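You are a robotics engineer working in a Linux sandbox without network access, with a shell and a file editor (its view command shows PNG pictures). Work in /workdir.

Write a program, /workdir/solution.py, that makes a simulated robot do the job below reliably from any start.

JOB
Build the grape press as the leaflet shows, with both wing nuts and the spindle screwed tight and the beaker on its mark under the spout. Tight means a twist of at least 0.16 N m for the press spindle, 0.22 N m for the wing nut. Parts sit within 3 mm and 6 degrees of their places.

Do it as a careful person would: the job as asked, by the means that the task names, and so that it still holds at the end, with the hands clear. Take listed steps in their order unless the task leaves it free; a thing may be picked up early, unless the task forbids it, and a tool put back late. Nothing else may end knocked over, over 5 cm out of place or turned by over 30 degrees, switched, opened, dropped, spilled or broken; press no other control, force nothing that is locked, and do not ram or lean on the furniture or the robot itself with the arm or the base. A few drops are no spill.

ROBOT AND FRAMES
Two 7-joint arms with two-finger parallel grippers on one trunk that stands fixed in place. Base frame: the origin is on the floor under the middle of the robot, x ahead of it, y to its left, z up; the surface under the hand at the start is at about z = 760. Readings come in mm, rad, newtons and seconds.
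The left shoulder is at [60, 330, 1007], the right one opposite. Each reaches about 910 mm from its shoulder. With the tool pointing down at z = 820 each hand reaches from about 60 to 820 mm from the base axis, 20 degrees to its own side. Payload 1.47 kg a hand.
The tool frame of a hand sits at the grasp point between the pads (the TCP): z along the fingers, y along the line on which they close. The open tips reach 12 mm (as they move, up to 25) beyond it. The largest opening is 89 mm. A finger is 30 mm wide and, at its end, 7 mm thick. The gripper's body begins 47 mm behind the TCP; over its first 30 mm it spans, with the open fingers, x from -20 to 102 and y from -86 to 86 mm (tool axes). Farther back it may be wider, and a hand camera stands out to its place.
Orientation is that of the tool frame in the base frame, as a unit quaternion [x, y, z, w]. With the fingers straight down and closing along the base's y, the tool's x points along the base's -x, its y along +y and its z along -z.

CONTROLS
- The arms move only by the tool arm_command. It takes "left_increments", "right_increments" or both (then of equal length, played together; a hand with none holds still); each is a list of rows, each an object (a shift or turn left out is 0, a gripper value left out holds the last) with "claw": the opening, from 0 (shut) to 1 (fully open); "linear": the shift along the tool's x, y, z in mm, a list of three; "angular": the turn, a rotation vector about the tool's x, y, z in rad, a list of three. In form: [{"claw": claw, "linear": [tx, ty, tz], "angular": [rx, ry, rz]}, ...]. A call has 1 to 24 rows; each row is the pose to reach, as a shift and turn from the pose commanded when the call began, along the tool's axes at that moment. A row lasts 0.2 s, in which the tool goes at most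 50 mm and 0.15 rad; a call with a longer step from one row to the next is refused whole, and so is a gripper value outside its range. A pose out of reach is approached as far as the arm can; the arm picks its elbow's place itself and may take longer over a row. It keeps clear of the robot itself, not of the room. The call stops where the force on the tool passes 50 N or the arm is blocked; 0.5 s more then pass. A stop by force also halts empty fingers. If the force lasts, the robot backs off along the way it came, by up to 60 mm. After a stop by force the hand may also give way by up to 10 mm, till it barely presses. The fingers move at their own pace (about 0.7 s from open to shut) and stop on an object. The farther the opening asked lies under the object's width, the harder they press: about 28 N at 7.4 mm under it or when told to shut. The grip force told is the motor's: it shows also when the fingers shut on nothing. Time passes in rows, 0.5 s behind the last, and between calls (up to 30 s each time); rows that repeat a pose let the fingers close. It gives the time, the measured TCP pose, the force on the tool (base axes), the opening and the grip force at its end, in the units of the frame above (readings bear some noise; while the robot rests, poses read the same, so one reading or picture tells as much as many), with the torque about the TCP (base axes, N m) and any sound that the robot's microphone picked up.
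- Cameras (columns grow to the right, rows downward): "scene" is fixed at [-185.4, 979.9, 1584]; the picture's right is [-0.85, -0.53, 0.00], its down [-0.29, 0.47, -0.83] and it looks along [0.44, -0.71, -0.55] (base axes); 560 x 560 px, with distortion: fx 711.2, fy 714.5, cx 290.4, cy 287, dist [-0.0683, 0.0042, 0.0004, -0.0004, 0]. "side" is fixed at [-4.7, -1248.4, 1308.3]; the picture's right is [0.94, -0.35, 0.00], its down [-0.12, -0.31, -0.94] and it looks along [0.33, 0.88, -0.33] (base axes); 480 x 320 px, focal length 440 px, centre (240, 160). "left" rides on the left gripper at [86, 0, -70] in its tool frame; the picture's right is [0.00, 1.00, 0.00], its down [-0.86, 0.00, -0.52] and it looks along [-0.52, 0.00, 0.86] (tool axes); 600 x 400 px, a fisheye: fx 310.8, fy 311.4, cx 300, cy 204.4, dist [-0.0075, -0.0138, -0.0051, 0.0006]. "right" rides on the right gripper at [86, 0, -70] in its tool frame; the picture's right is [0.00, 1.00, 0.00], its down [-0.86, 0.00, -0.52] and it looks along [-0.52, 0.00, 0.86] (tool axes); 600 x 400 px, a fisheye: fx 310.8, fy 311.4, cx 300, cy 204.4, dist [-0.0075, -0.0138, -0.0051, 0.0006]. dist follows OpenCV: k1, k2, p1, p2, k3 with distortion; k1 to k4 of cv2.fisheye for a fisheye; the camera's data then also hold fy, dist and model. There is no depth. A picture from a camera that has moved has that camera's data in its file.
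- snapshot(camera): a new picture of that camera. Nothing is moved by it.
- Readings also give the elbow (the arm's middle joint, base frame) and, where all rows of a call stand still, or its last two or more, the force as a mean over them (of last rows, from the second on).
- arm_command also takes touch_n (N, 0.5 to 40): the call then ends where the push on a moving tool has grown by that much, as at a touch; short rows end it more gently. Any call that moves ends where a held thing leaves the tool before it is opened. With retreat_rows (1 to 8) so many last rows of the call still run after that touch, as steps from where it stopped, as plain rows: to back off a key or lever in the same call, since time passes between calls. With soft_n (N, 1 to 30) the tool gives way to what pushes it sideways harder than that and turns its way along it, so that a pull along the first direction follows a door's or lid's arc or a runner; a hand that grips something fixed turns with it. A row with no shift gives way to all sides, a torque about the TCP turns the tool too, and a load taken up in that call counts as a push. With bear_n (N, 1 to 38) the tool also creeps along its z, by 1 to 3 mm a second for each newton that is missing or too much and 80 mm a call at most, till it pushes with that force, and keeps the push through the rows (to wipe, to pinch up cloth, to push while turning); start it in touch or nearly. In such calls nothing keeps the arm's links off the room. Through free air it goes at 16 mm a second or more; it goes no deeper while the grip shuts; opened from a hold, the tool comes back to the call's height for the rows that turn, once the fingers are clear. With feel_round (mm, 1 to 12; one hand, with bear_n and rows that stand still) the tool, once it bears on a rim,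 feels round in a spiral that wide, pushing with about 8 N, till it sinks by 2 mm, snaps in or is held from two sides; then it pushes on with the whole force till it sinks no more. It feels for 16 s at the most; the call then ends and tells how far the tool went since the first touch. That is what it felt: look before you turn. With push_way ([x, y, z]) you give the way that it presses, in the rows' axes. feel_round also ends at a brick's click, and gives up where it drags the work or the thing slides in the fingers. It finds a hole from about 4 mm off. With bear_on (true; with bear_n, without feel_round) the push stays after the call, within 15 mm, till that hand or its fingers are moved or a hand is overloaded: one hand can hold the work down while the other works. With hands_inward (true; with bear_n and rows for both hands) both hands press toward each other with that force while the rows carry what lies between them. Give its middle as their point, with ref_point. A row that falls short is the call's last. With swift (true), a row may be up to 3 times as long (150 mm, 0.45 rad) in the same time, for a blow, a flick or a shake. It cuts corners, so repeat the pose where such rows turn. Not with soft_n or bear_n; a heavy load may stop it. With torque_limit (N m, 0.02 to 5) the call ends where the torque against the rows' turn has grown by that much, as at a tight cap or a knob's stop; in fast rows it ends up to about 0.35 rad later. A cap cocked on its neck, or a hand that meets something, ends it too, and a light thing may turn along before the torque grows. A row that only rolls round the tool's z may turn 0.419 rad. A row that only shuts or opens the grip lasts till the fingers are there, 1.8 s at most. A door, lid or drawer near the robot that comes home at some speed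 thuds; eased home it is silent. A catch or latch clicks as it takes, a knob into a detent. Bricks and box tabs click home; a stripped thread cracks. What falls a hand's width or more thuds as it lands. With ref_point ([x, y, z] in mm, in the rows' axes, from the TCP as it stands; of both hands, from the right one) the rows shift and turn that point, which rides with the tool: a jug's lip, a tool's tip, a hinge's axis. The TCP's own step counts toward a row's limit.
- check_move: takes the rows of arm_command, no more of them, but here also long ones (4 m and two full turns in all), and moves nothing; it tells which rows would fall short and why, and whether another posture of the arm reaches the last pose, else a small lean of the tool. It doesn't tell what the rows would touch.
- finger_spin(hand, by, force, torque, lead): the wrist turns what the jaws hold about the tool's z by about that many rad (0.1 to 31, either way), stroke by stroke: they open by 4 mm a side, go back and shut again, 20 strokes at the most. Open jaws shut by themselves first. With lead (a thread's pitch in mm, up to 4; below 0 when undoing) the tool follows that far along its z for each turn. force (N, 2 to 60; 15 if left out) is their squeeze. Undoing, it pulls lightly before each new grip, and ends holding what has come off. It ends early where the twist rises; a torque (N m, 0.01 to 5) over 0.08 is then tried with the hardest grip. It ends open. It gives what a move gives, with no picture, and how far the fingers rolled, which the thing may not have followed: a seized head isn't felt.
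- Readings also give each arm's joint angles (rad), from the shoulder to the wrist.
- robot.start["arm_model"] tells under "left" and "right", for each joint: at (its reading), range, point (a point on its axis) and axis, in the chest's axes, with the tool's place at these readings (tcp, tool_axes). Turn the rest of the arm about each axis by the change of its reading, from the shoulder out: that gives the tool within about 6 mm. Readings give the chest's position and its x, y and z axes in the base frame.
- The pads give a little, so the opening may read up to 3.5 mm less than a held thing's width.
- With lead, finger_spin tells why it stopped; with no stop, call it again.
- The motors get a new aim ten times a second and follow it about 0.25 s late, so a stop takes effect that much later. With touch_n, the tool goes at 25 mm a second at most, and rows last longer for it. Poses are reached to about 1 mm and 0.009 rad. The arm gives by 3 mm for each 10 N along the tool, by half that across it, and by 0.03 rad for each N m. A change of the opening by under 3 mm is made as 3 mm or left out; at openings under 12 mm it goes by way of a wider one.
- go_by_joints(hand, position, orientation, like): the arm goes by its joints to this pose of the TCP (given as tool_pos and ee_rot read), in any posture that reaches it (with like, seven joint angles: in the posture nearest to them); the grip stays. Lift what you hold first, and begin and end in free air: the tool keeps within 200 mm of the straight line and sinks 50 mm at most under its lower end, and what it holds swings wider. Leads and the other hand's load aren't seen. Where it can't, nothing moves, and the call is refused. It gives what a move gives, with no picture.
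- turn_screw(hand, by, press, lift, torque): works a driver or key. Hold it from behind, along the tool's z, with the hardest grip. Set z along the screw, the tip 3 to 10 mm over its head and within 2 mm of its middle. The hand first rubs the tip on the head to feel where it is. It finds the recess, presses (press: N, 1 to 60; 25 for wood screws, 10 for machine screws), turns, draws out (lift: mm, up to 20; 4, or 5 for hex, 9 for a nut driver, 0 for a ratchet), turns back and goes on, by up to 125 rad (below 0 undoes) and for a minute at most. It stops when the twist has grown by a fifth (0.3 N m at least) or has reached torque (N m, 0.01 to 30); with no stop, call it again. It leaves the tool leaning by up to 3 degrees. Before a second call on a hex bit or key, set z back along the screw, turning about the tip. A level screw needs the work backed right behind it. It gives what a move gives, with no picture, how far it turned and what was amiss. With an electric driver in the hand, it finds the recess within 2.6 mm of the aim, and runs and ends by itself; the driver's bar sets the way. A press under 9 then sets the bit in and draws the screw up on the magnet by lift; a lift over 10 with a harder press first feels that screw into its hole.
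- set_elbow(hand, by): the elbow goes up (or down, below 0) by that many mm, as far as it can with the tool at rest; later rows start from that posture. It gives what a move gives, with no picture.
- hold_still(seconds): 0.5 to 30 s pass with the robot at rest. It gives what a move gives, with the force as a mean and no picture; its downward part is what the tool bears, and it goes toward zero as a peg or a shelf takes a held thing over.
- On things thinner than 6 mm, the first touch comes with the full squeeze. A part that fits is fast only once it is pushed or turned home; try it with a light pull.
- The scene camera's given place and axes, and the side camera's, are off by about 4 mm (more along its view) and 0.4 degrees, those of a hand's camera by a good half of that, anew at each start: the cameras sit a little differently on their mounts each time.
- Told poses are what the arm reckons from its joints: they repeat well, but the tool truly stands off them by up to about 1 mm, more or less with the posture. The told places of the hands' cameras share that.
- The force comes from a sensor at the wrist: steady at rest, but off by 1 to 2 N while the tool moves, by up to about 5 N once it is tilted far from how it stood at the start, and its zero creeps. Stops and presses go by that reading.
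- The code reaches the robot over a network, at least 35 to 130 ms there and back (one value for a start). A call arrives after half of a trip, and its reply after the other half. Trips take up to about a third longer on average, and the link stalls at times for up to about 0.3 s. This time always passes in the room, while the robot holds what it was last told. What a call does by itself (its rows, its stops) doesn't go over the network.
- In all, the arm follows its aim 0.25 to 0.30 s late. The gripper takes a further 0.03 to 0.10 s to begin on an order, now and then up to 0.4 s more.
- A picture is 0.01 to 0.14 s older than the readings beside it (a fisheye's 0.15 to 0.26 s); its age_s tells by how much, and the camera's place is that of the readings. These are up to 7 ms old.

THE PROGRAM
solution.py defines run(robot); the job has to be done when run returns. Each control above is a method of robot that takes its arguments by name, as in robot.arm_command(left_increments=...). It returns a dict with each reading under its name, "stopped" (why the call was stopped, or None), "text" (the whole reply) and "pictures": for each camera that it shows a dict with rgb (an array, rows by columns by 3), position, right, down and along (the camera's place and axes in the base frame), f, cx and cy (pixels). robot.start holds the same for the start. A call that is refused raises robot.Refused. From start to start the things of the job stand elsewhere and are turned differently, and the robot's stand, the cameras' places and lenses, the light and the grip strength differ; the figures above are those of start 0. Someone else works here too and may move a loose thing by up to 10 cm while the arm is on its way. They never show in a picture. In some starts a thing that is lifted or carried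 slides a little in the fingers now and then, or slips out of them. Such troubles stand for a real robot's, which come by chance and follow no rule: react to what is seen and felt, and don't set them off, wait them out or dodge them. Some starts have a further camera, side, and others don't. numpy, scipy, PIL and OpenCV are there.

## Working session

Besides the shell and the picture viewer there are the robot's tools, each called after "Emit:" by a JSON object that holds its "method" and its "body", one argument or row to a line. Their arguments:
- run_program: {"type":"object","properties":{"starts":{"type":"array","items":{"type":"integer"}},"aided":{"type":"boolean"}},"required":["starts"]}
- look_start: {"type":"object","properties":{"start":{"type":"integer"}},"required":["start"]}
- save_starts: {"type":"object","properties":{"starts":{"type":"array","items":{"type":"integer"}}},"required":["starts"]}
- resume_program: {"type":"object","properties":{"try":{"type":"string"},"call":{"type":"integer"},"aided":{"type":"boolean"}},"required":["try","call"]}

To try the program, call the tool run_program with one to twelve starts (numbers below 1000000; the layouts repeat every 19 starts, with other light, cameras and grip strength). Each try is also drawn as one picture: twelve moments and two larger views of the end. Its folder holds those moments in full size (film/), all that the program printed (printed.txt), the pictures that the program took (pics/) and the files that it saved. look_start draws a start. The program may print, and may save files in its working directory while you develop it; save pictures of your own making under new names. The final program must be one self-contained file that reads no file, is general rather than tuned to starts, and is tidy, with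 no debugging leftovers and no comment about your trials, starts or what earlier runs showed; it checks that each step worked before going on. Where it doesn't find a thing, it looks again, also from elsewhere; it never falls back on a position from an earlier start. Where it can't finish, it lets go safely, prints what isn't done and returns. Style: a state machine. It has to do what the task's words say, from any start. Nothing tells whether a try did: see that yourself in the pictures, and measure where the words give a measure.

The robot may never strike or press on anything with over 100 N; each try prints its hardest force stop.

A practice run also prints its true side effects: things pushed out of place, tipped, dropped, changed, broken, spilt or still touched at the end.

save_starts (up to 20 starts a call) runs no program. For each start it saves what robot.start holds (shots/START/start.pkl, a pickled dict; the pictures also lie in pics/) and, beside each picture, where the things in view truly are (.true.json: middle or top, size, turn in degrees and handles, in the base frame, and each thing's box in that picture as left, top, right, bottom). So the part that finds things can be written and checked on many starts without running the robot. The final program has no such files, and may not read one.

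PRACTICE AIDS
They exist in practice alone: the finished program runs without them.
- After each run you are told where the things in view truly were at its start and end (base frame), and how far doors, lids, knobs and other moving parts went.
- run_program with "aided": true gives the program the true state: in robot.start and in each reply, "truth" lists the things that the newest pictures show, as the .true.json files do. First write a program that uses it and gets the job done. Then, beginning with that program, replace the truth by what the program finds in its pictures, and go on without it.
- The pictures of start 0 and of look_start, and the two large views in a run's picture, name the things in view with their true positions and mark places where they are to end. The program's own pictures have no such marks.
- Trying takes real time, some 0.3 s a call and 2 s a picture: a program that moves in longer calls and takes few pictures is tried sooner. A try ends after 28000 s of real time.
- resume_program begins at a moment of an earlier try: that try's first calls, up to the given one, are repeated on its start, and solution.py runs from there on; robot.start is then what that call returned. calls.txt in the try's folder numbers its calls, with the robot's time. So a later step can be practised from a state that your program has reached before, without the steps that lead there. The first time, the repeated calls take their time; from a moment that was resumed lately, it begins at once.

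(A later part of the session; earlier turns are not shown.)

```bash
cd /workdir; diff -ru /tmp/src_033 src
```

```text
diff -ru /tmp/src_033/g_plan.py src/g_plan.py
--- /tmp/src_033/g_plan.py	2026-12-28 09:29:59.182128609 +0000
+++ src/g_plan.py	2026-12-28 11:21:40.160212729 +0000
@@ -24,13 +24,13 @@
     """Two opposite faces of a part, across the y of a frame; xs and zs bound where they may be held.
 
     skew: how far each face lies aside of the other, along x. risk: how readily the part turns out of the pinch.
-    least: the smallest opening at which the shut fingers still hold the part.
+    least: the smallest opening at which the shut fingers still hold the part. slant: how far the tool may lean.
     """
 
     TURNS = [turn(EY * k * math.pi / 12) @ turn(EZ * flip) for k in range(24) for flip in (0, math.pi)]
 
-    def __init__(self, T, width, xs, zs, cost=0.0, skew=0.0, step=2.5, risk=0.0, least=None):
-        self.T, self.width, self.cost, self.step, self.risk = T, width, cost, step, risk
+    def __init__(self, T, width, xs, zs, cost=0.0, skew=0.0, step=2.5, risk=0.0, least=None, slant=1.2):
+        self.T, self.width, self.cost, self.step, self.risk, self.slant = T, width, cost, step, risk, slant
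         self.least = least or max(0.45 * width, width - 6)
         self.patches = np.array([grid(np.linspace(*xs, 5) + side * skew, [0], np.linspace(*zs, 5)) for side in (-1, 1)])
 
@@ -80,7 +80,8 @@
     PLUNGER: [Pinch(spin, 24, (0, 0), zs, cost) for spin in spins(6, math.pi)
               for zs, cost in (((57, 75), 0), ((35, 55), 0.5))],
     YOKE: [Pinch(ACROSS_X, 30, (x - 10, x + 10), (2, 17), abs(x) / 80) for x in (0, -40, 40)]
-    + [Pinch(pose((x, 0, 9), rot(EX * math.pi / 2)), 18, (-4, 4), (-10, 10), 0.5) for x in (-10, 10)],
+    + [Pinch(pose((x, y, 9), rot(EX * math.pi / 2)), 18, (-4, 4), (-10, 10), 0.5 + abs(y) / 100, slant=1.7)
+       for x in (-10, 10) for y in (0, -58, 58, -68, 68)],
     NUT: [Pinch(turn(EZ * roll) @ ACROSS_X, 39.7, (-0.5, 0.5), (15, 21), 0, 13 * roll, 1, 4 * abs(roll))
           for roll in (0, -0.13, 0.13, -0.26, 0.26)]
     + [Pinch(np.eye(4), 17, (-2, 2), (4, 12), 0.1)]
@@ -203,7 +204,7 @@
         for pinch in self.pinches:
             for k, turned in enumerate(Pinch.TURNS):
                 tool = pinch.T @ turned
-                if (low := lean(self.thing.T @ tool)) < 1.2:
+                if (low := lean(self.thing.T @ tool)) < pinch.slant:
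                     out += [(pinch.cost + 0.7 * low ** 2 + 0.6 * high ** 2, pinch, k, goal)
                             for goal in place.poses if (high := lean(goal @ tool)) < 1.75]
         return sorted(out, key=lambda option: option[0])
diff -ru /tmp/src_033/h_steps.py src/h_steps.py
--- /tmp/src_033/h_steps.py	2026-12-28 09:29:59.182165409 +0000
+++ src/h_steps.py	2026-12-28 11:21:40.162282622 +0000
@@ -49,6 +49,7 @@
 
 NUT_THREAD = Thread(pitch=1.25, sink=7.5, twist=0.37, period=math.pi, width=17, tips=4, sweep=52)
 SPINDLE_THREAD = Thread(pitch=2, sink=13, twist=0.25, period=math.pi / 3, width=51.5, tips=-6, sweep=63)
+SPINDLE_SEAT = pose((0, 0, SHOULDER + 49))
 STEPS = [
     *(Step(STAVE, slot_frame(k) @ pose((0, 0, PLATE - 16)), 16, 10) for k in (0, 1, -1, 2, -2, 3, -3, 4, -4, 5)),
     Step(HOOP, pose((0, 0, PLATE)), 60, 8),
@@ -56,6 +57,8 @@
     Step(PLUNGER, pose((0, 0, PLATE)), 63, 6),
     Step(YOKE, pose((0, 0, SHOULDER)), 32, 8),
     *(Step(NUT, pose((0, y, ROD_TOP - 6.5)), 6.5, 5, thread=NUT_THREAD) for y in (100, -100)),
-    Step(SPINDLE, pose((0, 0, SHOULDER + 49)), 25, 5, thread=SPINDLE_THREAD),
+    Step(SPINDLE, SPINDLE_SEAT, 25, 5, thread=SPINDLE_THREAD),
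     Step(BEAKER, pose(MARK), 0, 4, aside=(-22, 0, 3), within=1.8),
 ]
+# The yoke's two faces look alike, but its thread takes the spindle only from the top. This step tries that.
+TRIAL = Step(SPINDLE, SPINDLE_SEAT, 25, 5)
diff -ru /tmp/src_033/j_job.py src/j_job.py
--- /tmp/src_033/j_job.py	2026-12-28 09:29:59.182195159 +0000
+++ src/j_job.py	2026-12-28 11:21:40.167302680 +0000
@@ -17,7 +17,7 @@
         self.right, self.left = self.arms = [Arm(robot, 'right'), Arm(robot, 'left')]
         self.scene = Scene([arm.chain.shoulder for arm in self.arms])
         self.pilot = Pilot(self.arms, self.scene)
-        self.todo, self.press_in_doubt = list(STEPS), False
+        self.todo, self.press_in_doubt, self.astray, self.turnovers = list(STEPS), False, False, 0
         self.arm = self.right
         self.thing = self.carry = self.stroke = self.hold = self.goal = self.near = None
         self.opening, self.setbacks, self.shoves, self.failed, self.bumped = OPEN, 0, 0, [], False
@@ -86,7 +86,7 @@
         self.scene.search(small, views, apply(T, np.mean(nooks, 0)), 170, self.missing(small), count=4 * len(nooks))
 
     def missing(self, kind):
-        return sum(step.kind is kind for step in self.todo) - len(self.scene.loose(kind))
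+        return sum(step.kind is kind for step in self.todo if step is not TRIAL) - len(self.scene.loose(kind))
 
     def inspect(self, kind, point):
         """Pictures of a place from close by. What they show in a new place nearby is followed there."""
@@ -147,7 +147,8 @@
     # -- from one step to the next
 
     def next_step(self):
-        self.thing, self.carry, self.setbacks, self.shoves, self.failed, self.bumped = None, None, 0, 0, [], False
+        self.thing, self.carry, self.setbacks, self.shoves, self.failed = None, None, 0, 0, []
+        self.bumped = self.astray = False
         self.near = (self.scene.one(MAT if self.step.kind in (HOOP, RING, NUT, BEAKER) else RACK)).centre
         return self.find if self.missing(self.step.kind) > 0 else self.plan
 
@@ -162,21 +163,23 @@
         if self.thing in self.scene.things:
             self.scene.things.remove(self.thing)
             likely.append(self.thing.T)
-        self.thing = self.seek(self.step.kind, self.near, likely)
+        last, self.thing = self.thing, self.seek(self.step.kind, self.near, likely)
         if self.thing is None:
             if self.scene.loose(self.step.kind):
                 return self.plan
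             self.setbacks += 3
             raise Trouble('it is nowhere to be seen')
         if self.step.kind is YOKE:
-            self.tell_top()
-        return self.seated if self.step.fits(inv(self.press) @ self.thing.T) else self.plan
+            self.tell_top(last)
+        return self.seated if self.step is not TRIAL and self.step.fits(inv(self.press) @ self.thing.T) else self.plan
 
-    def tell_top(self):
-        """The yoke's two faces look alike. Its top is taken to face up, or else the way that it has rolled."""
+    def tell_top(self, last):
+        """The yoke's top faces as it last did. If it may have tumbled, it is taken to face up until that is tried."""
         yoke = self.thing
-        if yoke.T[:3, 2] @ (*(yoke.centre - self.near)[:2], 200) < -8:
+        if yoke.T[:3, 2] @ (last.T[:3, 2] if last and not self.astray else EZ) < 0:
             yoke.move(yoke.T @ flips(18)[1])
+        if self.astray and TRIAL not in self.todo:
+            self.todo.insert(1, TRIAL)
 
     def plan(self):
         """Chooses a part, an arm and a grip; where the part lies too cramped for a good one, a shove."""
@@ -243,7 +246,7 @@
         arm.jaws(0)
         if not self.grips():
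             raise Trouble('the fingers did not take it')
-        self.hold = shifted(inv(grip.T), apply(inv(arm.T), tool[:3, 3]) * (1, 0, 1))
+        self.hold, self.astray = shifted(inv(grip.T), apply(inv(arm.T), tool[:3, 3]) * (1, 0, 1)), True
         aside = (self.carry.lift[0] - self.carry.approach[0])[:3, 3]
         free = arm.glide(shifted(arm.aim, aside), shifted(arm.aim, aside + 20 * EZ), touch_n=10)
         self.make_sure_of_hold()
@@ -296,7 +299,7 @@
             height = self.push_down(tool[2, 3], self.step.push if place.final else 5)
             self.make_sure_of_hold()
             if height < (min(0.7 * place.entry, 12) or 12):
-                return self.release
+                return self.try_thread if place.final and self.step is TRIAL else self.release
             above = max(above, height + 4)
             arm.shift(EZ * (above - height), touch_n=20)
         raise Trouble('it does not go in')
@@ -311,6 +314,23 @@
             before = height
         return height
 
+    def try_thread(self):
+        """Feels whether the yoke's thread stops the spindle, and puts that back. If not, the yoke is upside down."""
+        start = (self.goal @ inv(self.hold))[2, 3]
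+        self.arm.feel(shifted(self.arm.aim, EZ * (start - 9 - self.arm.aim[2, 3])), 5, 16)
+        self.make_sure_of_hold()
+        stopped = self.arm.T[2, 3] > start - 5
+        self.thing.move(self.carry.lift[0] @ self.hold)
+        self.free_hand()
+        return self.step_done if stopped else self.turn_over
+
+    def turn_over(self):
+        yoke = next(thing for thing in self.scene.things if thing.kind is YOKE)
+        yoke.seat, self.turnovers = None, self.turnovers + 1
+        yoke.move(yoke.T @ flips(18)[1])
+        self.todo.insert(0, next(step for step in STEPS if step.kind is YOKE))
+        return self.next_step if self.turnovers <= 3 else self.finish
+
     def release(self):
         self.thing.move(self.arm.T @ self.hold)
         self.near = self.thing.centre
@@ -469,6 +489,7 @@
             if math.dist(arm.aim[:2, 3], carry.lift[0][:2, 3]) > 8:
                 self.pilot.travel(arm, carry.lift[-1], carry.q_pick, None, self.thing, self.hold)
             arm.feel(carry.lift[0], 6, 30)
+            self.astray = not self.grips()
         elif self.hold is not None:
             self.near = np.array([*arm.T[:2, 3], BOARD])
         cramped = self.scene.room().clearance(placed(load_balls(arm.gap), arm.T), BERTH) < BERTH
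@@ -487,7 +508,7 @@
 
     def report(self):
         if self.todo:
-            print('Not done:', ', '.join(step.kind.name for step in self.todo))
+            print('Not done:', ', '.join(step.kind.name for step in self.todo if step is not TRIAL))
         else:
             print('The grape press is built.')
 
```

```bash
cd /workdir; cat src/j_job.py src/h_steps.py
```

```text
# ---------------------------------------------------------------- the job

ALL_ROUND = (0.55, 0.3, 0.15, 0.5)
TWO_SIDES = (0.25, 0.25)
CLOSE_UP = (0.35, 0.45, 0.3)
FEELERS = np.array([(0, 0), (1, 0), (-1, 0), (0, 1), (0, -1), (2, 0), (-2, 0), *grid((-1.4, 1.4), (-1.4, 1.4))])
SETBACKS = 13


class Job:
    """The state machine: each state is a method that does its work and gives the next state."""

    def __init__(self, robot):
        self.robot = robot
        self.right, self.left = self.arms = [Arm(robot, 'right'), Arm(robot, 'left')]
        self.scene = Scene([arm.chain.shoulder for arm in self.arms])
        self.pilot = Pilot(self.arms, self.scene)
        self.todo, self.press_in_doubt, self.astray, self.turnovers = list(STEPS), False, False, 0
        self.arm = self.right
        self.thing = self.carry = self.stroke = self.hold = self.goal = self.near = None
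        self.opening, self.setbacks, self.shoves, self.failed, self.bumped = OPEN, 0, 0, [], False

    def run(self, state=None):
        state = state or self.find_press
        while state:
            try:
                state = state()
            except (Trouble, self.robot.Refused) as trouble:
                print(f'{self.step.kind.name}, {state.__name__}: {trouble}')
                state = self.after_trouble(state)

    def after_trouble(self, state):
        self.setbacks += 1
        if state == self.give_up:
            return self.report
        if self.setbacks > SETBACKS:
            return self.give_up
        return state if state in (self.find_press, self.survey_mat, self.survey_rack) else self.recover

    def count_setback(self, complaint):
        self.setbacks += 1
        if self.setbacks > SETBACKS:
            raise Trouble(complaint)

    @property
    def step(self):
        return self.todo[0]

    @property
    def press(self):
        return self.scene.one(PRESS).T

    # -- finding things

    def locate(self, kind, arm, centre, half, distance, views=()):
        """Finds one of the big things near a place, looking from more and more sides. Gives the pictures."""
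        views = list(views)
        for aside in (np.zeros(3), *circle(half, 0, 4)):
            if self.scene.one(kind) or (views and self.scene.search(kind, views, centre, half, count=3)):
                return views
            views = views[-2:] + self.pilot.look_at(centre + aside, distance, TWO_SIDES, arm)
        raise Trouble(f'the {kind.name} is nowhere to be seen')

    def calibrate(self, arm):
        """Puts a hand camera's mount right, and the press's pose with it."""
        arm.camera = Camera(STEADY)
        views = self.pilot.look_at(apply(self.press, (0, 0, PLATE)), 280, ALL_ROUND, arm)
        fit = self.scene.fit_press(views, self.press, 5, camera=arm.camera)
        if len(views) < 3 or fit.match < 0.7 - 0.04 * self.setbacks:
            arm.camera = Camera()
            raise Trouble(f'the {arm.name} camera has no clear view of the press')
        self.scene.move_press(fit.T)

    def survey(self, tray, arm, side, kinds, small, nooks):
        """Finds a tray beside the press and the parts on it; small ones from close by."""
        views = self.locate(tray, arm, self.press[:3, 3] + (-35, 290 * side, BOARD), 130, 330)
        T = self.scene.one(tray).T
        if tray is RACK:
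            self.scene.find_staves(views)
        for kind in kinds:
            self.scene.search(kind, views, T[:3, 3], 230, self.missing(kind))
        for nook in nooks:
            views += self.pilot.look_at(apply(T, nook), 230, (0.35, 0.35), arm)
        self.scene.search(small, views, apply(T, np.mean(nooks, 0)), 170, self.missing(small), count=4 * len(nooks))

    def missing(self, kind):
        return sum(step.kind is kind for step in self.todo if step is not TRIAL) - len(self.scene.loose(kind))

    def inspect(self, kind, point):
        """Pictures of a place from close by. What they show in a new place nearby is followed there."""
        top = self.scene.room(fenced=False).ground(point[None, :2], 900)[0]
        views = self.pilot.look_at(np.array([*point[:2], max(point[2], top)]), 200 + kind.radius, CLOSE_UP)
        for thing in self.scene.review(views) if len(views) > 1 else ():
            fit = self.scene.search_closely(thing.kind, views, thing.centre, 90)
            self.scene.note(thing.kind, (self.scene.settled(thing.kind, fit) or fit).T if fit else thing.T)
        return views

    def confirm(self, kind, views, poses):
        """Notes and gives a part if the pictures show it in one of some poses."""
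        poses = [T for T in poses if self.scene.is_new(kind, T)]
        if not poses or not kind.shown_by(fit := self.scene.recognise(kind, views, poses, (3, 3, 3, 0.1, 0.1, 0.1))):
            return None
        if kind.lugs or not self.step.fits(inv(self.press) @ fit.T):
            fit = self.scene.settled(kind, fit) or fit
        return self.scene.note(kind, fit.T)

    def second_look(self, kind, T):
        """Notes and gives a part if new pictures, too, show it in a pose or close to it."""
        views = self.inspect(kind, point := apply(T, kind.middle))
        if thing := self.confirm(kind, views, [T]):
            return thing
        fit = self.scene.search_closely(kind, views, point, 35)
        return fit and self.confirm(kind, views, [fit.T])

    def seek(self, kind, near, likely):
        """Looks for a part: in some likely poses, round a place, then all over the work table."""
        tiles = apply(self.press, grid((-110, 70), span(540, 180), [BOARD]))
        for tile in (near, *sorted(tiles, key=lambda tile: math.dist(tile, near))):
            views = self.inspect(kind, tile)
            if self.missing(kind) < 1:
                return self.scene.loose(kind)[-1]
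            thing = self.confirm(kind, views, [T for T in likely if math.dist(T[:2, 3], tile[:2]) < 130])
            if not thing and (fit := self.scene.search_closely(kind, views, tile, 140)):
                thing = self.second_look(kind, fit.T)
            if thing:
                return thing
        return None

    def find_press(self):
        self.scene.things.clear()
        views = self.locate(PRESS, self.right, np.array([520, -100, TABLE]), 250, 440)
        self.locate(LEAFLET, self.right, self.press[:3, 3] + (240, -50, TABLE), 130, 440, views)
        for arm in self.arms[::-1]:
            self.calibrate(arm)
        return self.survey_mat

    def survey_mat(self):
        self.survey(MAT, self.right, -1, (RING, HOOP, BEAKER), NUT, [(-100, -130, BOARD), (20, -130, BOARD)])
        return self.survey_rack

    def survey_rack(self):
        self.survey(RACK, self.left, 1, (YOKE, PLUNGER), SPINDLE, [BLOCK - 20 * EZ])
        return self.next_step

    # -- from one step to the next

    def next_step(self):
        self.thing, self.carry, self.setbacks, self.shoves, self.failed = None, None, 0, 0, []
        self.bumped = self.astray = False
        self.near = (self.scene.one(MAT if self.step.kind in (HOOP, RING, NUT, BEAKER) else RACK)).centre
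        return self.find if self.missing(self.step.kind) > 0 else self.plan

    def step_done(self):
        self.todo.pop(0)
        return self.next_step if self.todo else self.finish

    def find(self):
        """Forgets where the part was and looks for it anew."""
        likely = self.step.seatings(self.press) if self.carry else []
        likely += [holder.poses[0] for holder in holders(self.step.kind, self.scene.one(RACK).T)]
        if self.thing in self.scene.things:
            self.scene.things.remove(self.thing)
            likely.append(self.thing.T)
        last, self.thing = self.thing, self.seek(self.step.kind, self.near, likely)
        if self.thing is None:
            if self.scene.loose(self.step.kind):
                return self.plan
            self.setbacks += 3
            raise Trouble('it is nowhere to be seen')
        if self.step.kind is YOKE:
            self.tell_top(last)
        return self.seated if self.step is not TRIAL and self.step.fits(inv(self.press) @ self.thing.T) else self.plan

    def tell_top(self, last):
        """The yoke's top faces as it last did. If it may have tumbled, it is taken to face up until that is tried."""
        yoke = self.thing
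        if yoke.T[:3, 2] @ (last.T[:3, 2] if last and not self.astray else EZ) < 0:
            yoke.move(yoke.T @ flips(18)[1])
        if self.astray and TRIAL not in self.todo:
            self.todo.insert(1, TRIAL)

    def plan(self):
        """Chooses a part, an arm and a grip; where the part lies too cramped for a good one, a shove."""
        loose = sorted(self.scene.loose(self.step.kind), key=lambda thing: math.dist(thing.centre, self.press[:3, 3]))
        things, place = [self.thing] if self.thing else loose, self.step.place(self.press)
        carry = self.bumped and best_carry(self.arms, self.scene, things, place, 2.5, self.failed)
        carry = carry or best_carry(self.arms, self.scene, things, place, 0.3, self.failed)
        self.thing = carry.thing if carry else things[0]
        self.near = self.thing.centre
        if (not carry or carry.grip.risk) and self.shoves < 2:
            self.stroke = Planner(self.arms, self.scene, self.thing, 0.3).shove(self.scene.table_edge())
            if self.stroke:
                return self.shove
        makeshifts = [lambda: rough_carry(self.arms, self.scene, self.thing, 0.3, self.failed),
                      lambda: best_carry(self.arms, self.scene, [self.thing], place, -1.5, self.failed),
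                      lambda: rough_carry(self.arms, self.scene, self.thing, -1.5, self.failed)]
        for makeshift in np.roll(makeshifts, -(len(self.failed) // 2)):
            carry = carry or makeshift()
        if not carry:
            raise Trouble('no grip fits in')
        self.carry, self.arm = carry, carry.arm
        return self.approach

    def shove(self):
        self.shoves += 1
        self.arm, q, (high, start, *_, end, away), bear = self.stroke
        self.pilot.travel(self.arm, high, q)
        self.arm.jaws(0)
        self.arm.glide(shifted(start, 30 * EZ), touch_n=8)
        self.arm.trim()
        self.arm.feel(start, 3)
        push = {'bear_n': bear} if bear else {'touch_n': 8}
        self.arm.glide(shifted(end, EZ * (self.arm.aim[2, 3] - start[2, 3] + 0.5)), pace=4, **push)
        self.arm.glide(away)
        self.near = self.near + (end - start)[:3, 3] * 0.7
        return self.find

    # -- taking a part to its place

    def approach(self):
        """Brings the open hand over the part and makes sure that the part is still there."""
        carry, thing = self.carry, self.thing
        self.opening = carry.grip.width + SLACK
        self.failed.append((self.arm, carry.approach[0]))
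        self.pilot.travel(self.arm, carry.approach[-1], carry.q_pick, self.opening)
        fit = self.scene.recognise(thing.kind, [self.arm.look()], [thing.T], (2, 2, 0.4, 1e-3, 1e-3, 1e-3), thing)
        if fit.match < 0.4 or apart(fit.T, thing.T)[0] > 4.5:
            raise Trouble('it is not where it was')
        thing.move(fit.T)
        return self.grasp

    def grasp(self):
        arm, grip = self.arm, self.carry.grip
        tool = self.thing.T @ grip.T
        arm.glide(tool @ pose((0, 0, -32)), touch_n=8)
        arm.trim()
        idle = arm.force
        free = arm.feel(tool, 5)
        self.bumped = apply(inv(arm.T), tool[:3, 3])[2] > grip.spare
        if self.bumped:
            raise Trouble('the fingers met something')
        if free and self.scene.room(self.thing).hand_clearance(shifted(tool, -2 * EZ), self.opening, 0) < 0:
            arm.feel(shifted(tool, -3 * EZ), 2.5)
        arm.jaws(0)
        if not self.grips():
            raise Trouble('the fingers did not take it')
        self.hold, self.astray = shifted(inv(grip.T), apply(inv(arm.T), tool[:3, 3]) * (1, 0, 1)), True
        aside = (self.carry.lift[0] - self.carry.approach[0])[:3, 3]
        free = arm.glide(shifted(arm.aim, aside), shifted(arm.aim, aside + 20 * EZ), touch_n=10)
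        self.make_sure_of_hold()
        if not free or idle[2] - arm.force[2] > self.thing.kind.weight + 1.5:
            raise Trouble('it is caught on something')
        return self.transport

    def grips(self):
        return self.carry.grip.least < self.arm.gap < self.carry.grip.width + 3

    def make_sure_of_hold(self):
        if not self.grips():
            raise Trouble('it has left the fingers')

    def transport(self):
        self.pilot.travel(self.arm, self.carry.lower[-1], self.carry.q_place, None, self.thing, self.hold)
        return self.align

    def align(self):
        """Sees, in one picture, how the part sits in the fingers and where the press stands."""
        arm, thing, carry = self.arm, self.thing, self.carry
        self.make_sure_of_hold()
        view = arm.look()
        fit = fit_in_hand(thing.kind, self.hold, view)
        hold = inv(view.tool) @ fit.T
        slid, swung = apart(inv(hold) @ pose(12 * EZ), inv(self.hold) @ pose(12 * EZ))
        if fit.match > 0.25 and swung < 0.35:
            self.hold = hold
        if carry.place.final and (self.hold is not hold or slid > 8):
            raise Trouble('it has shifted in the fingers')
        self.goal = carry.goal
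        thing.move(view.tool @ self.hold)
        if carry.place.final:
            seat = inv(self.press) @ carry.goal
            self.track_press([view])
            self.goal = self.press @ seat
        return self.seat

    def seat(self):
        """Lowers the part into its place. Where it lands on a rim, tries aside: first the way it may have swung."""
        arm, place = self.arm, self.carry.place
        tool = self.goal @ inv(self.hold)
        arm.glide(shifted(tool, place.aside + EZ * (arm.aim[2, 3] - tool[2, 3])))
        above = place.entry + 5
        across = unit(tool[:3, 1] * (1, 1, 0))
        for aside in FEELERS[:None if place.entry else 1] @ (np.cross(across, EZ), across) * self.thing.kind.play:
            ways = [place.aside + EZ * above, place.aside + 1.5 * EZ, 4 * EZ] if place.aside.any() else [EZ * above]
            if arm.glide(*[shifted(tool, aside + way) for way in ways], touch_n=6):
                arm.trim()
            height = self.push_down(tool[2, 3], self.step.push if place.final else 5)
            self.make_sure_of_hold()
            if height < (min(0.7 * place.entry, 12) or 12):
                return self.try_thread if place.final and self.step is TRIAL else self.release
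            above = max(above, height + 4)
            arm.shift(EZ * (above - height), touch_n=20)
        raise Trouble('it does not go in')

    def push_down(self, bottom, force):
        """Pushes the held part down as long as it sinks. Gives how high it stays over its place."""
        arm, before = self.arm, np.inf
        while 1.0 < (height := arm.T[2, 3] - bottom) < before - 0.7:
            if before < np.inf:
                arm.aim = pose(arm.T[:3, 3], arm.aim[:3, :3])
            arm.feel(shifted(arm.aim, EZ * (bottom - 2.5 - arm.aim[2, 3])), force, 16)
            before = height
        return height

    def try_thread(self):
        """Feels whether the yoke's thread stops the spindle, and puts that back. If not, the yoke is upside down."""
        start = (self.goal @ inv(self.hold))[2, 3]
        self.arm.feel(shifted(self.arm.aim, EZ * (start - 9 - self.arm.aim[2, 3])), 5, 16)
        self.make_sure_of_hold()
        stopped = self.arm.T[2, 3] > start - 5
        self.thing.move(self.carry.lift[0] @ self.hold)
        self.free_hand()
        return self.step_done if stopped else self.turn_over

    def turn_over(self):
        yoke = next(thing for thing in self.scene.things if thing.kind is YOKE)
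        yoke.seat, self.turnovers = None, self.turnovers + 1
        yoke.move(yoke.T @ flips(18)[1])
        self.todo.insert(0, next(step for step in STEPS if step.kind is YOKE))
        return self.next_step if self.turnovers <= 3 else self.finish

    def release(self):
        self.thing.move(self.arm.T @ self.hold)
        self.near = self.thing.centre
        self.let_go(math.dist(self.carry.leave[0][:3, 3], self.carry.leave[-1][:3, 3]))
        if not self.carry.place.final:
            self.failed = []
            self.count_setback('it does not come into a good grip')
            return self.find
        return self.check

    def let_go(self, back=50):
        self.hold = None
        self.arm.jaws(max(self.opening, self.arm.gap))
        self.arm.glide(self.arm.aim @ pose((0, 0, -back)), pace=20)

    def check(self):
        """Looks whether the part sits in its place."""
        thing, views = self.thing, [self.arm.look()]
        for last in (False, True):
            self.track_press(views)
            fit = self.scene.recognise(thing.kind, views, [thing.T], (1.5, 1.5, 1.5, 0.03, 0.03, 0.1), thing)
            if fit.match > 0.4 and self.step.fits(inv(self.press) @ fit.T):
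                thing.move(fit.T)
                return self.seated
            views = last or self.pilot.look_at(thing.centre, 240, CLOSE_UP, self.arm)
        raise Trouble('it does not sit right')

    def track_press(self, views):
        """Follows the small shifts of the press."""
        fit = self.scene.fit_press(views, self.press, 2, self.thing)
        self.press_in_doubt = fit.match < 0.3
        if self.press_in_doubt:
            raise Trouble('the press is not where it was')
        self.scene.move_press(fit.T)

    def seated(self):
        thing, step = self.thing, self.step
        thing.seat = step.nearest(inv(self.press) @ thing.T)
        thing.move(self.press @ thing.seat)
        return self.take_head if step.thread else self.step_done

    # -- screwing

    def take_head(self):
        """Brings the open hand down round the head of a nut or of the spindle."""
        thing, thread = self.thing, self.step.thread
        grip = downward((0, 0, thread.tips + finger_tip(thread.width)), 0)
        options = [(abs(arm.chain.roll(q) + 1.6) + 3 * arm.chain.strain(q) + (arm is not self.arm), arm, spin @ grip, q)
                   for arm in self.arms for spin in spins(round(2 * math.pi / thread.period))
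                   for q in arm.chain.postures(thing.T @ pose(55 * EZ) @ spin @ grip)]
        if not options:
            raise Trouble('its head is out of reach')
        _, arm, grip, q = min(options, key=lambda option: option[0])
        self.arm, self.opening = arm, thread.sweep
        self.pilot.travel(arm, thing.T @ pose(55 * EZ) @ grip, q, self.opening)
        view = arm.look()
        self.track_press([view])
        fit = self.scene.refit(thing, [view], (0.4, 0.4, 1, 0.01, 0.01, 0.1), 4, 3, 2, 2)
        if fit.match < 0.35:
            raise Trouble('its head is not where it was')
        tool = flat(*fit.T[:3, 3], yaw_of(fit.T)) @ grip
        arm.glide(shifted(tool, 30 * EZ))
        arm.trim()
        if not arm.feel(tool, 5):
            raise Trouble('the fingers met something')
        self.goal = shifted(tool, EZ * (self.step.seat[2, 3] - thread.sink - fit.T[2, 3]))
        return self.screw

    def screw(self):
        """Turns the head stroke by stroke, following the thread down, till the twist rises."""
        arm, thread = self.arm, self.step.thread
        tool, home = arm.aim, self.goal[2, 3]
        left = 2 * math.pi * ((tool[2, 3] - home) / thread.pitch + 3)
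        end = thread.period * math.floor(5 / thread.period) / 2
        while left > 0:
            self.shut_on_head()
            stroke = end - arm.roll
            rolls = np.linspace(0, stroke, math.ceil(stroke / 0.22) + 1)[1:]
            sinks = np.minimum(rolls * thread.pitch / (2 * math.pi), tool[2, 3] - home)
            poses = [tool @ pose(EZ * (sink + 1), rot(EZ * roll)) for roll, sink in zip(rolls, sinks)]
            if not arm.play(poses, torque_limit=0.13):
                arm.aim = flat(*tool[:2, 3], arm.T[2, 3], yaw_of(arm.aim) - yaw_of(tool)) @ pose(matrix=tool[:3, :3])
                return self.tighten
            left -= stroke
            tool = self.roll_back(poses[-1] @ pose(-EZ), 2 * end)
        raise Trouble('the thread does not take')

    def shut_on_head(self):
        self.arm.jaws(0)
        if abs(self.arm.gap - self.step.thread.width) > 4:
            raise Trouble('the fingers did not take its head')

    def roll_back(self, tool, angle):
        """Opens the fingers and turns them back round the head. Gives the tool's new pose."""
        self.arm.play([tool], self.opening)
        rolls = np.linspace(0, angle, math.ceil(angle / 0.4) + 1)[1:]
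        if not self.arm.play([tool @ turn(-EZ * roll) for roll in rolls]):
            raise Trouble('the fingers met something')
        return self.arm.aim

    def tighten(self):
        """Turns on in small steps till the twist is well over what is asked."""
        arm, thread = self.arm, self.step.thread
        self.roll_back(arm.aim, thread.period * max(0, math.ceil((arm.roll - 1) / thread.period)))
        arm.rest()
        idle, twists = arm.moment[2], [0, 0]
        self.shut_on_head()
        while np.mean(twists[-3:]) < thread.twist and twists[-1] < 1.7 * thread.twist:
            if arm.roll > 2.8:
                return self.screw_on
            arm.play([arm.aim @ turn(EZ * (0.05 if twists[-1] < 0.6 * thread.twist else 0.02))] * 3)
            twists.append(arm.moment[2] - idle)
        self.let_go(55)
        return self.check_home

    def screw_on(self):
        self.count_setback('it does not get tight')
        self.roll_back(self.arm.aim, math.pi)
        return self.screw

    def check_home(self):
        """Looks whether the tight part is all the way down."""
        thing, step, views = self.thing, self.step, [self.arm.look()]
        self.track_press(views)
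        give = (0.4, 0.4, 2, 0.01, 0.01, 0.15)
        fit = self.scene.recognise(thing.kind, views, step.seatings(self.press), give, thing)
        if fit.match < 0.35 or fit.T[2, 3] > step.seat[2, 3] - step.thread.sink + 2.5:
            raise Trouble('it is tight before it is down')
        thing.seat = step.nearest(inv(self.press) @ fit.T)
        thing.move(self.press @ thing.seat)
        return self.step_done

    # -- when something goes wrong, and the end

    def recover(self):
        """Frees the hand, then takes a new look at the press and the part."""
        self.free_hand()
        if self.press_in_doubt or self.setbacks % 3 == 0:
            self.find_press_again()
        return self.find

    def find_press_again(self):
        views = self.pilot.look_at(apply(self.press, (0, 0, 850)), 340, CLOSE_UP)
        if len(views) < 2 or (fit := self.scene.search_press(views, self.thing)).match < 0.45:
            raise Trouble('the press is nowhere to be seen')
        self.scene.move_press(fit.T)
        self.press_in_doubt = False

    def free_hand(self):
        """Puts a held part back where it was taken from, and draws the hand away."""
        arm, carry = self.arm, self.carry
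        if self.hold is not None and self.grips():
            at_goal = apart(arm.aim, carry.lower[0])[0] < apart(arm.aim, carry.lift[0])[0]
            if at_goal and arm.aim[2, 3] < carry.lower[-1][2, 3]:
                arm.shift(EZ * (carry.lower[-1][2, 3] - arm.aim[2, 3]), touch_n=20)
            if math.dist(arm.aim[:2, 3], carry.lift[0][:2, 3]) > 8:
                self.pilot.travel(arm, carry.lift[-1], carry.q_pick, None, self.thing, self.hold)
            arm.feel(carry.lift[0], 6, 30)
            self.astray = not self.grips()
        elif self.hold is not None:
            self.near = np.array([*arm.T[:2, 3], BOARD])
        cramped = self.scene.room().clearance(placed(load_balls(arm.gap), arm.T), BERTH) < BERTH
        if cramped or self.hold is not None:
            self.let_go(50 if cramped or self.grips() else 0)

    def give_up(self):
        self.free_hand()
        return self.finish

    def finish(self):
        for arm in self.arms:
            with contextlib.suppress(Trouble, self.robot.Refused):
                self.pilot.park(arm)
        return self.report

    def report(self):
        if self.todo:
            print('Not done:', ', '.join(step.kind.name for step in self.todo if step is not TRIAL))
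        else:
            print('The grape press is built.')


def run(robot):
    Job(robot).run()


# ---------------------------------------------------------------- the leaflet's steps

class Thread:
    """How a part is screwed down: its pitch, how far it sinks and the twist (N m) that it is given.

    Its head looks alike after a turn by period. It is held across its width, the fingertips at
    the height tips, and the fingers pass round it when they are opened to sweep.
    """

    def __init__(self, pitch, sink, twist, period, width, tips, sweep):
        self.pitch, self.sink, self.twist = pitch, sink, twist
        self.period, self.width, self.tips, self.sweep = period, width, tips, sweep


class Step:
    """One part and its seat, in the frame of the press; within is how far off it may be seen there."""

    def __init__(self, kind, seat, entry, push, aside=(0, 0, 0), thread=None, within=2.5):
        self.kind, self.seat, self.entry, self.push, self.within = kind, seat, entry, push, within
        self.aside, self.thread = np.array(aside, float), thread

    def place(self, press):
        return Place([press @ self.seat @ symmetry for symmetry in SYMMETRIES[self.kind]],
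                     self.entry, press[:3, :3] @ self.aside, final=True)

    def seatings(self, press):
        """The poses in which the part may be seen in its seat."""
        if not self.thread:
            return [press @ self.seat]
        period, sink = self.thread.period, self.thread.sink
        return [press @ shifted(self.seat, -EZ * sunk) @ spin
                for sunk in np.linspace(0, sink, round(sink / 3)) for spin in spins(round(period / 0.35), period)]

    def nearest(self, T):
        """The way of sitting in the seat that is most like a pose on the press."""
        if len(SYMMETRIES[self.kind]) > 4:
            sunk = np.clip(self.seat[2, 3] - T[2, 3], 0, self.thread.sink if self.thread else 0)
            return flat(*self.seat[:2, 3], self.seat[2, 3] - sunk, yaw_of(T))
        return min((self.seat @ same for same in SYMMETRIES[self.kind]), key=lambda seat: apart(seat, T)[1])

    def fits(self, T):
        """Whether a pose on the press is near enough to the seat."""
        seat = self.nearest(T)
        off = math.dist(apply(seat, self.kind.middle), apply(T, self.kind.middle))
        return off < self.within and apart(seat, T)[1] < (0.16 if self.thread else 0.08)


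NUT_THREAD = Thread(pitch=1.25, sink=7.5, twist=0.37, period=math.pi, width=17, tips=4, sweep=52)
SPINDLE_THREAD = Thread(pitch=2, sink=13, twist=0.25, period=math.pi / 3, width=51.5, tips=-6, sweep=63)
SPINDLE_SEAT = pose((0, 0, SHOULDER + 49))
STEPS = [
    *(Step(STAVE, slot_frame(k) @ pose((0, 0, PLATE - 16)), 16, 10) for k in (0, 1, -1, 2, -2, 3, -3, 4, -4, 5)),
    Step(HOOP, pose((0, 0, PLATE)), 60, 8),
    Step(RING, pose((0, 0, PLATE + 44)), 16, 8),
    Step(PLUNGER, pose((0, 0, PLATE)), 63, 6),
    Step(YOKE, pose((0, 0, SHOULDER)), 32, 8),
    *(Step(NUT, pose((0, y, ROD_TOP - 6.5)), 6.5, 5, thread=NUT_THREAD) for y in (100, -100)),
    Step(SPINDLE, SPINDLE_SEAT, 25, 5, thread=SPINDLE_THREAD),
    Step(BEAKER, pose(MARK), 0, 4, aside=(-22, 0, 3), within=1.8),
]
# The yoke's two faces look alike, but its thread takes the spindle only from the top. This step tries that.
TRIAL = Step(SPINDLE, SPINDLE_SEAT, 25, 5)
```

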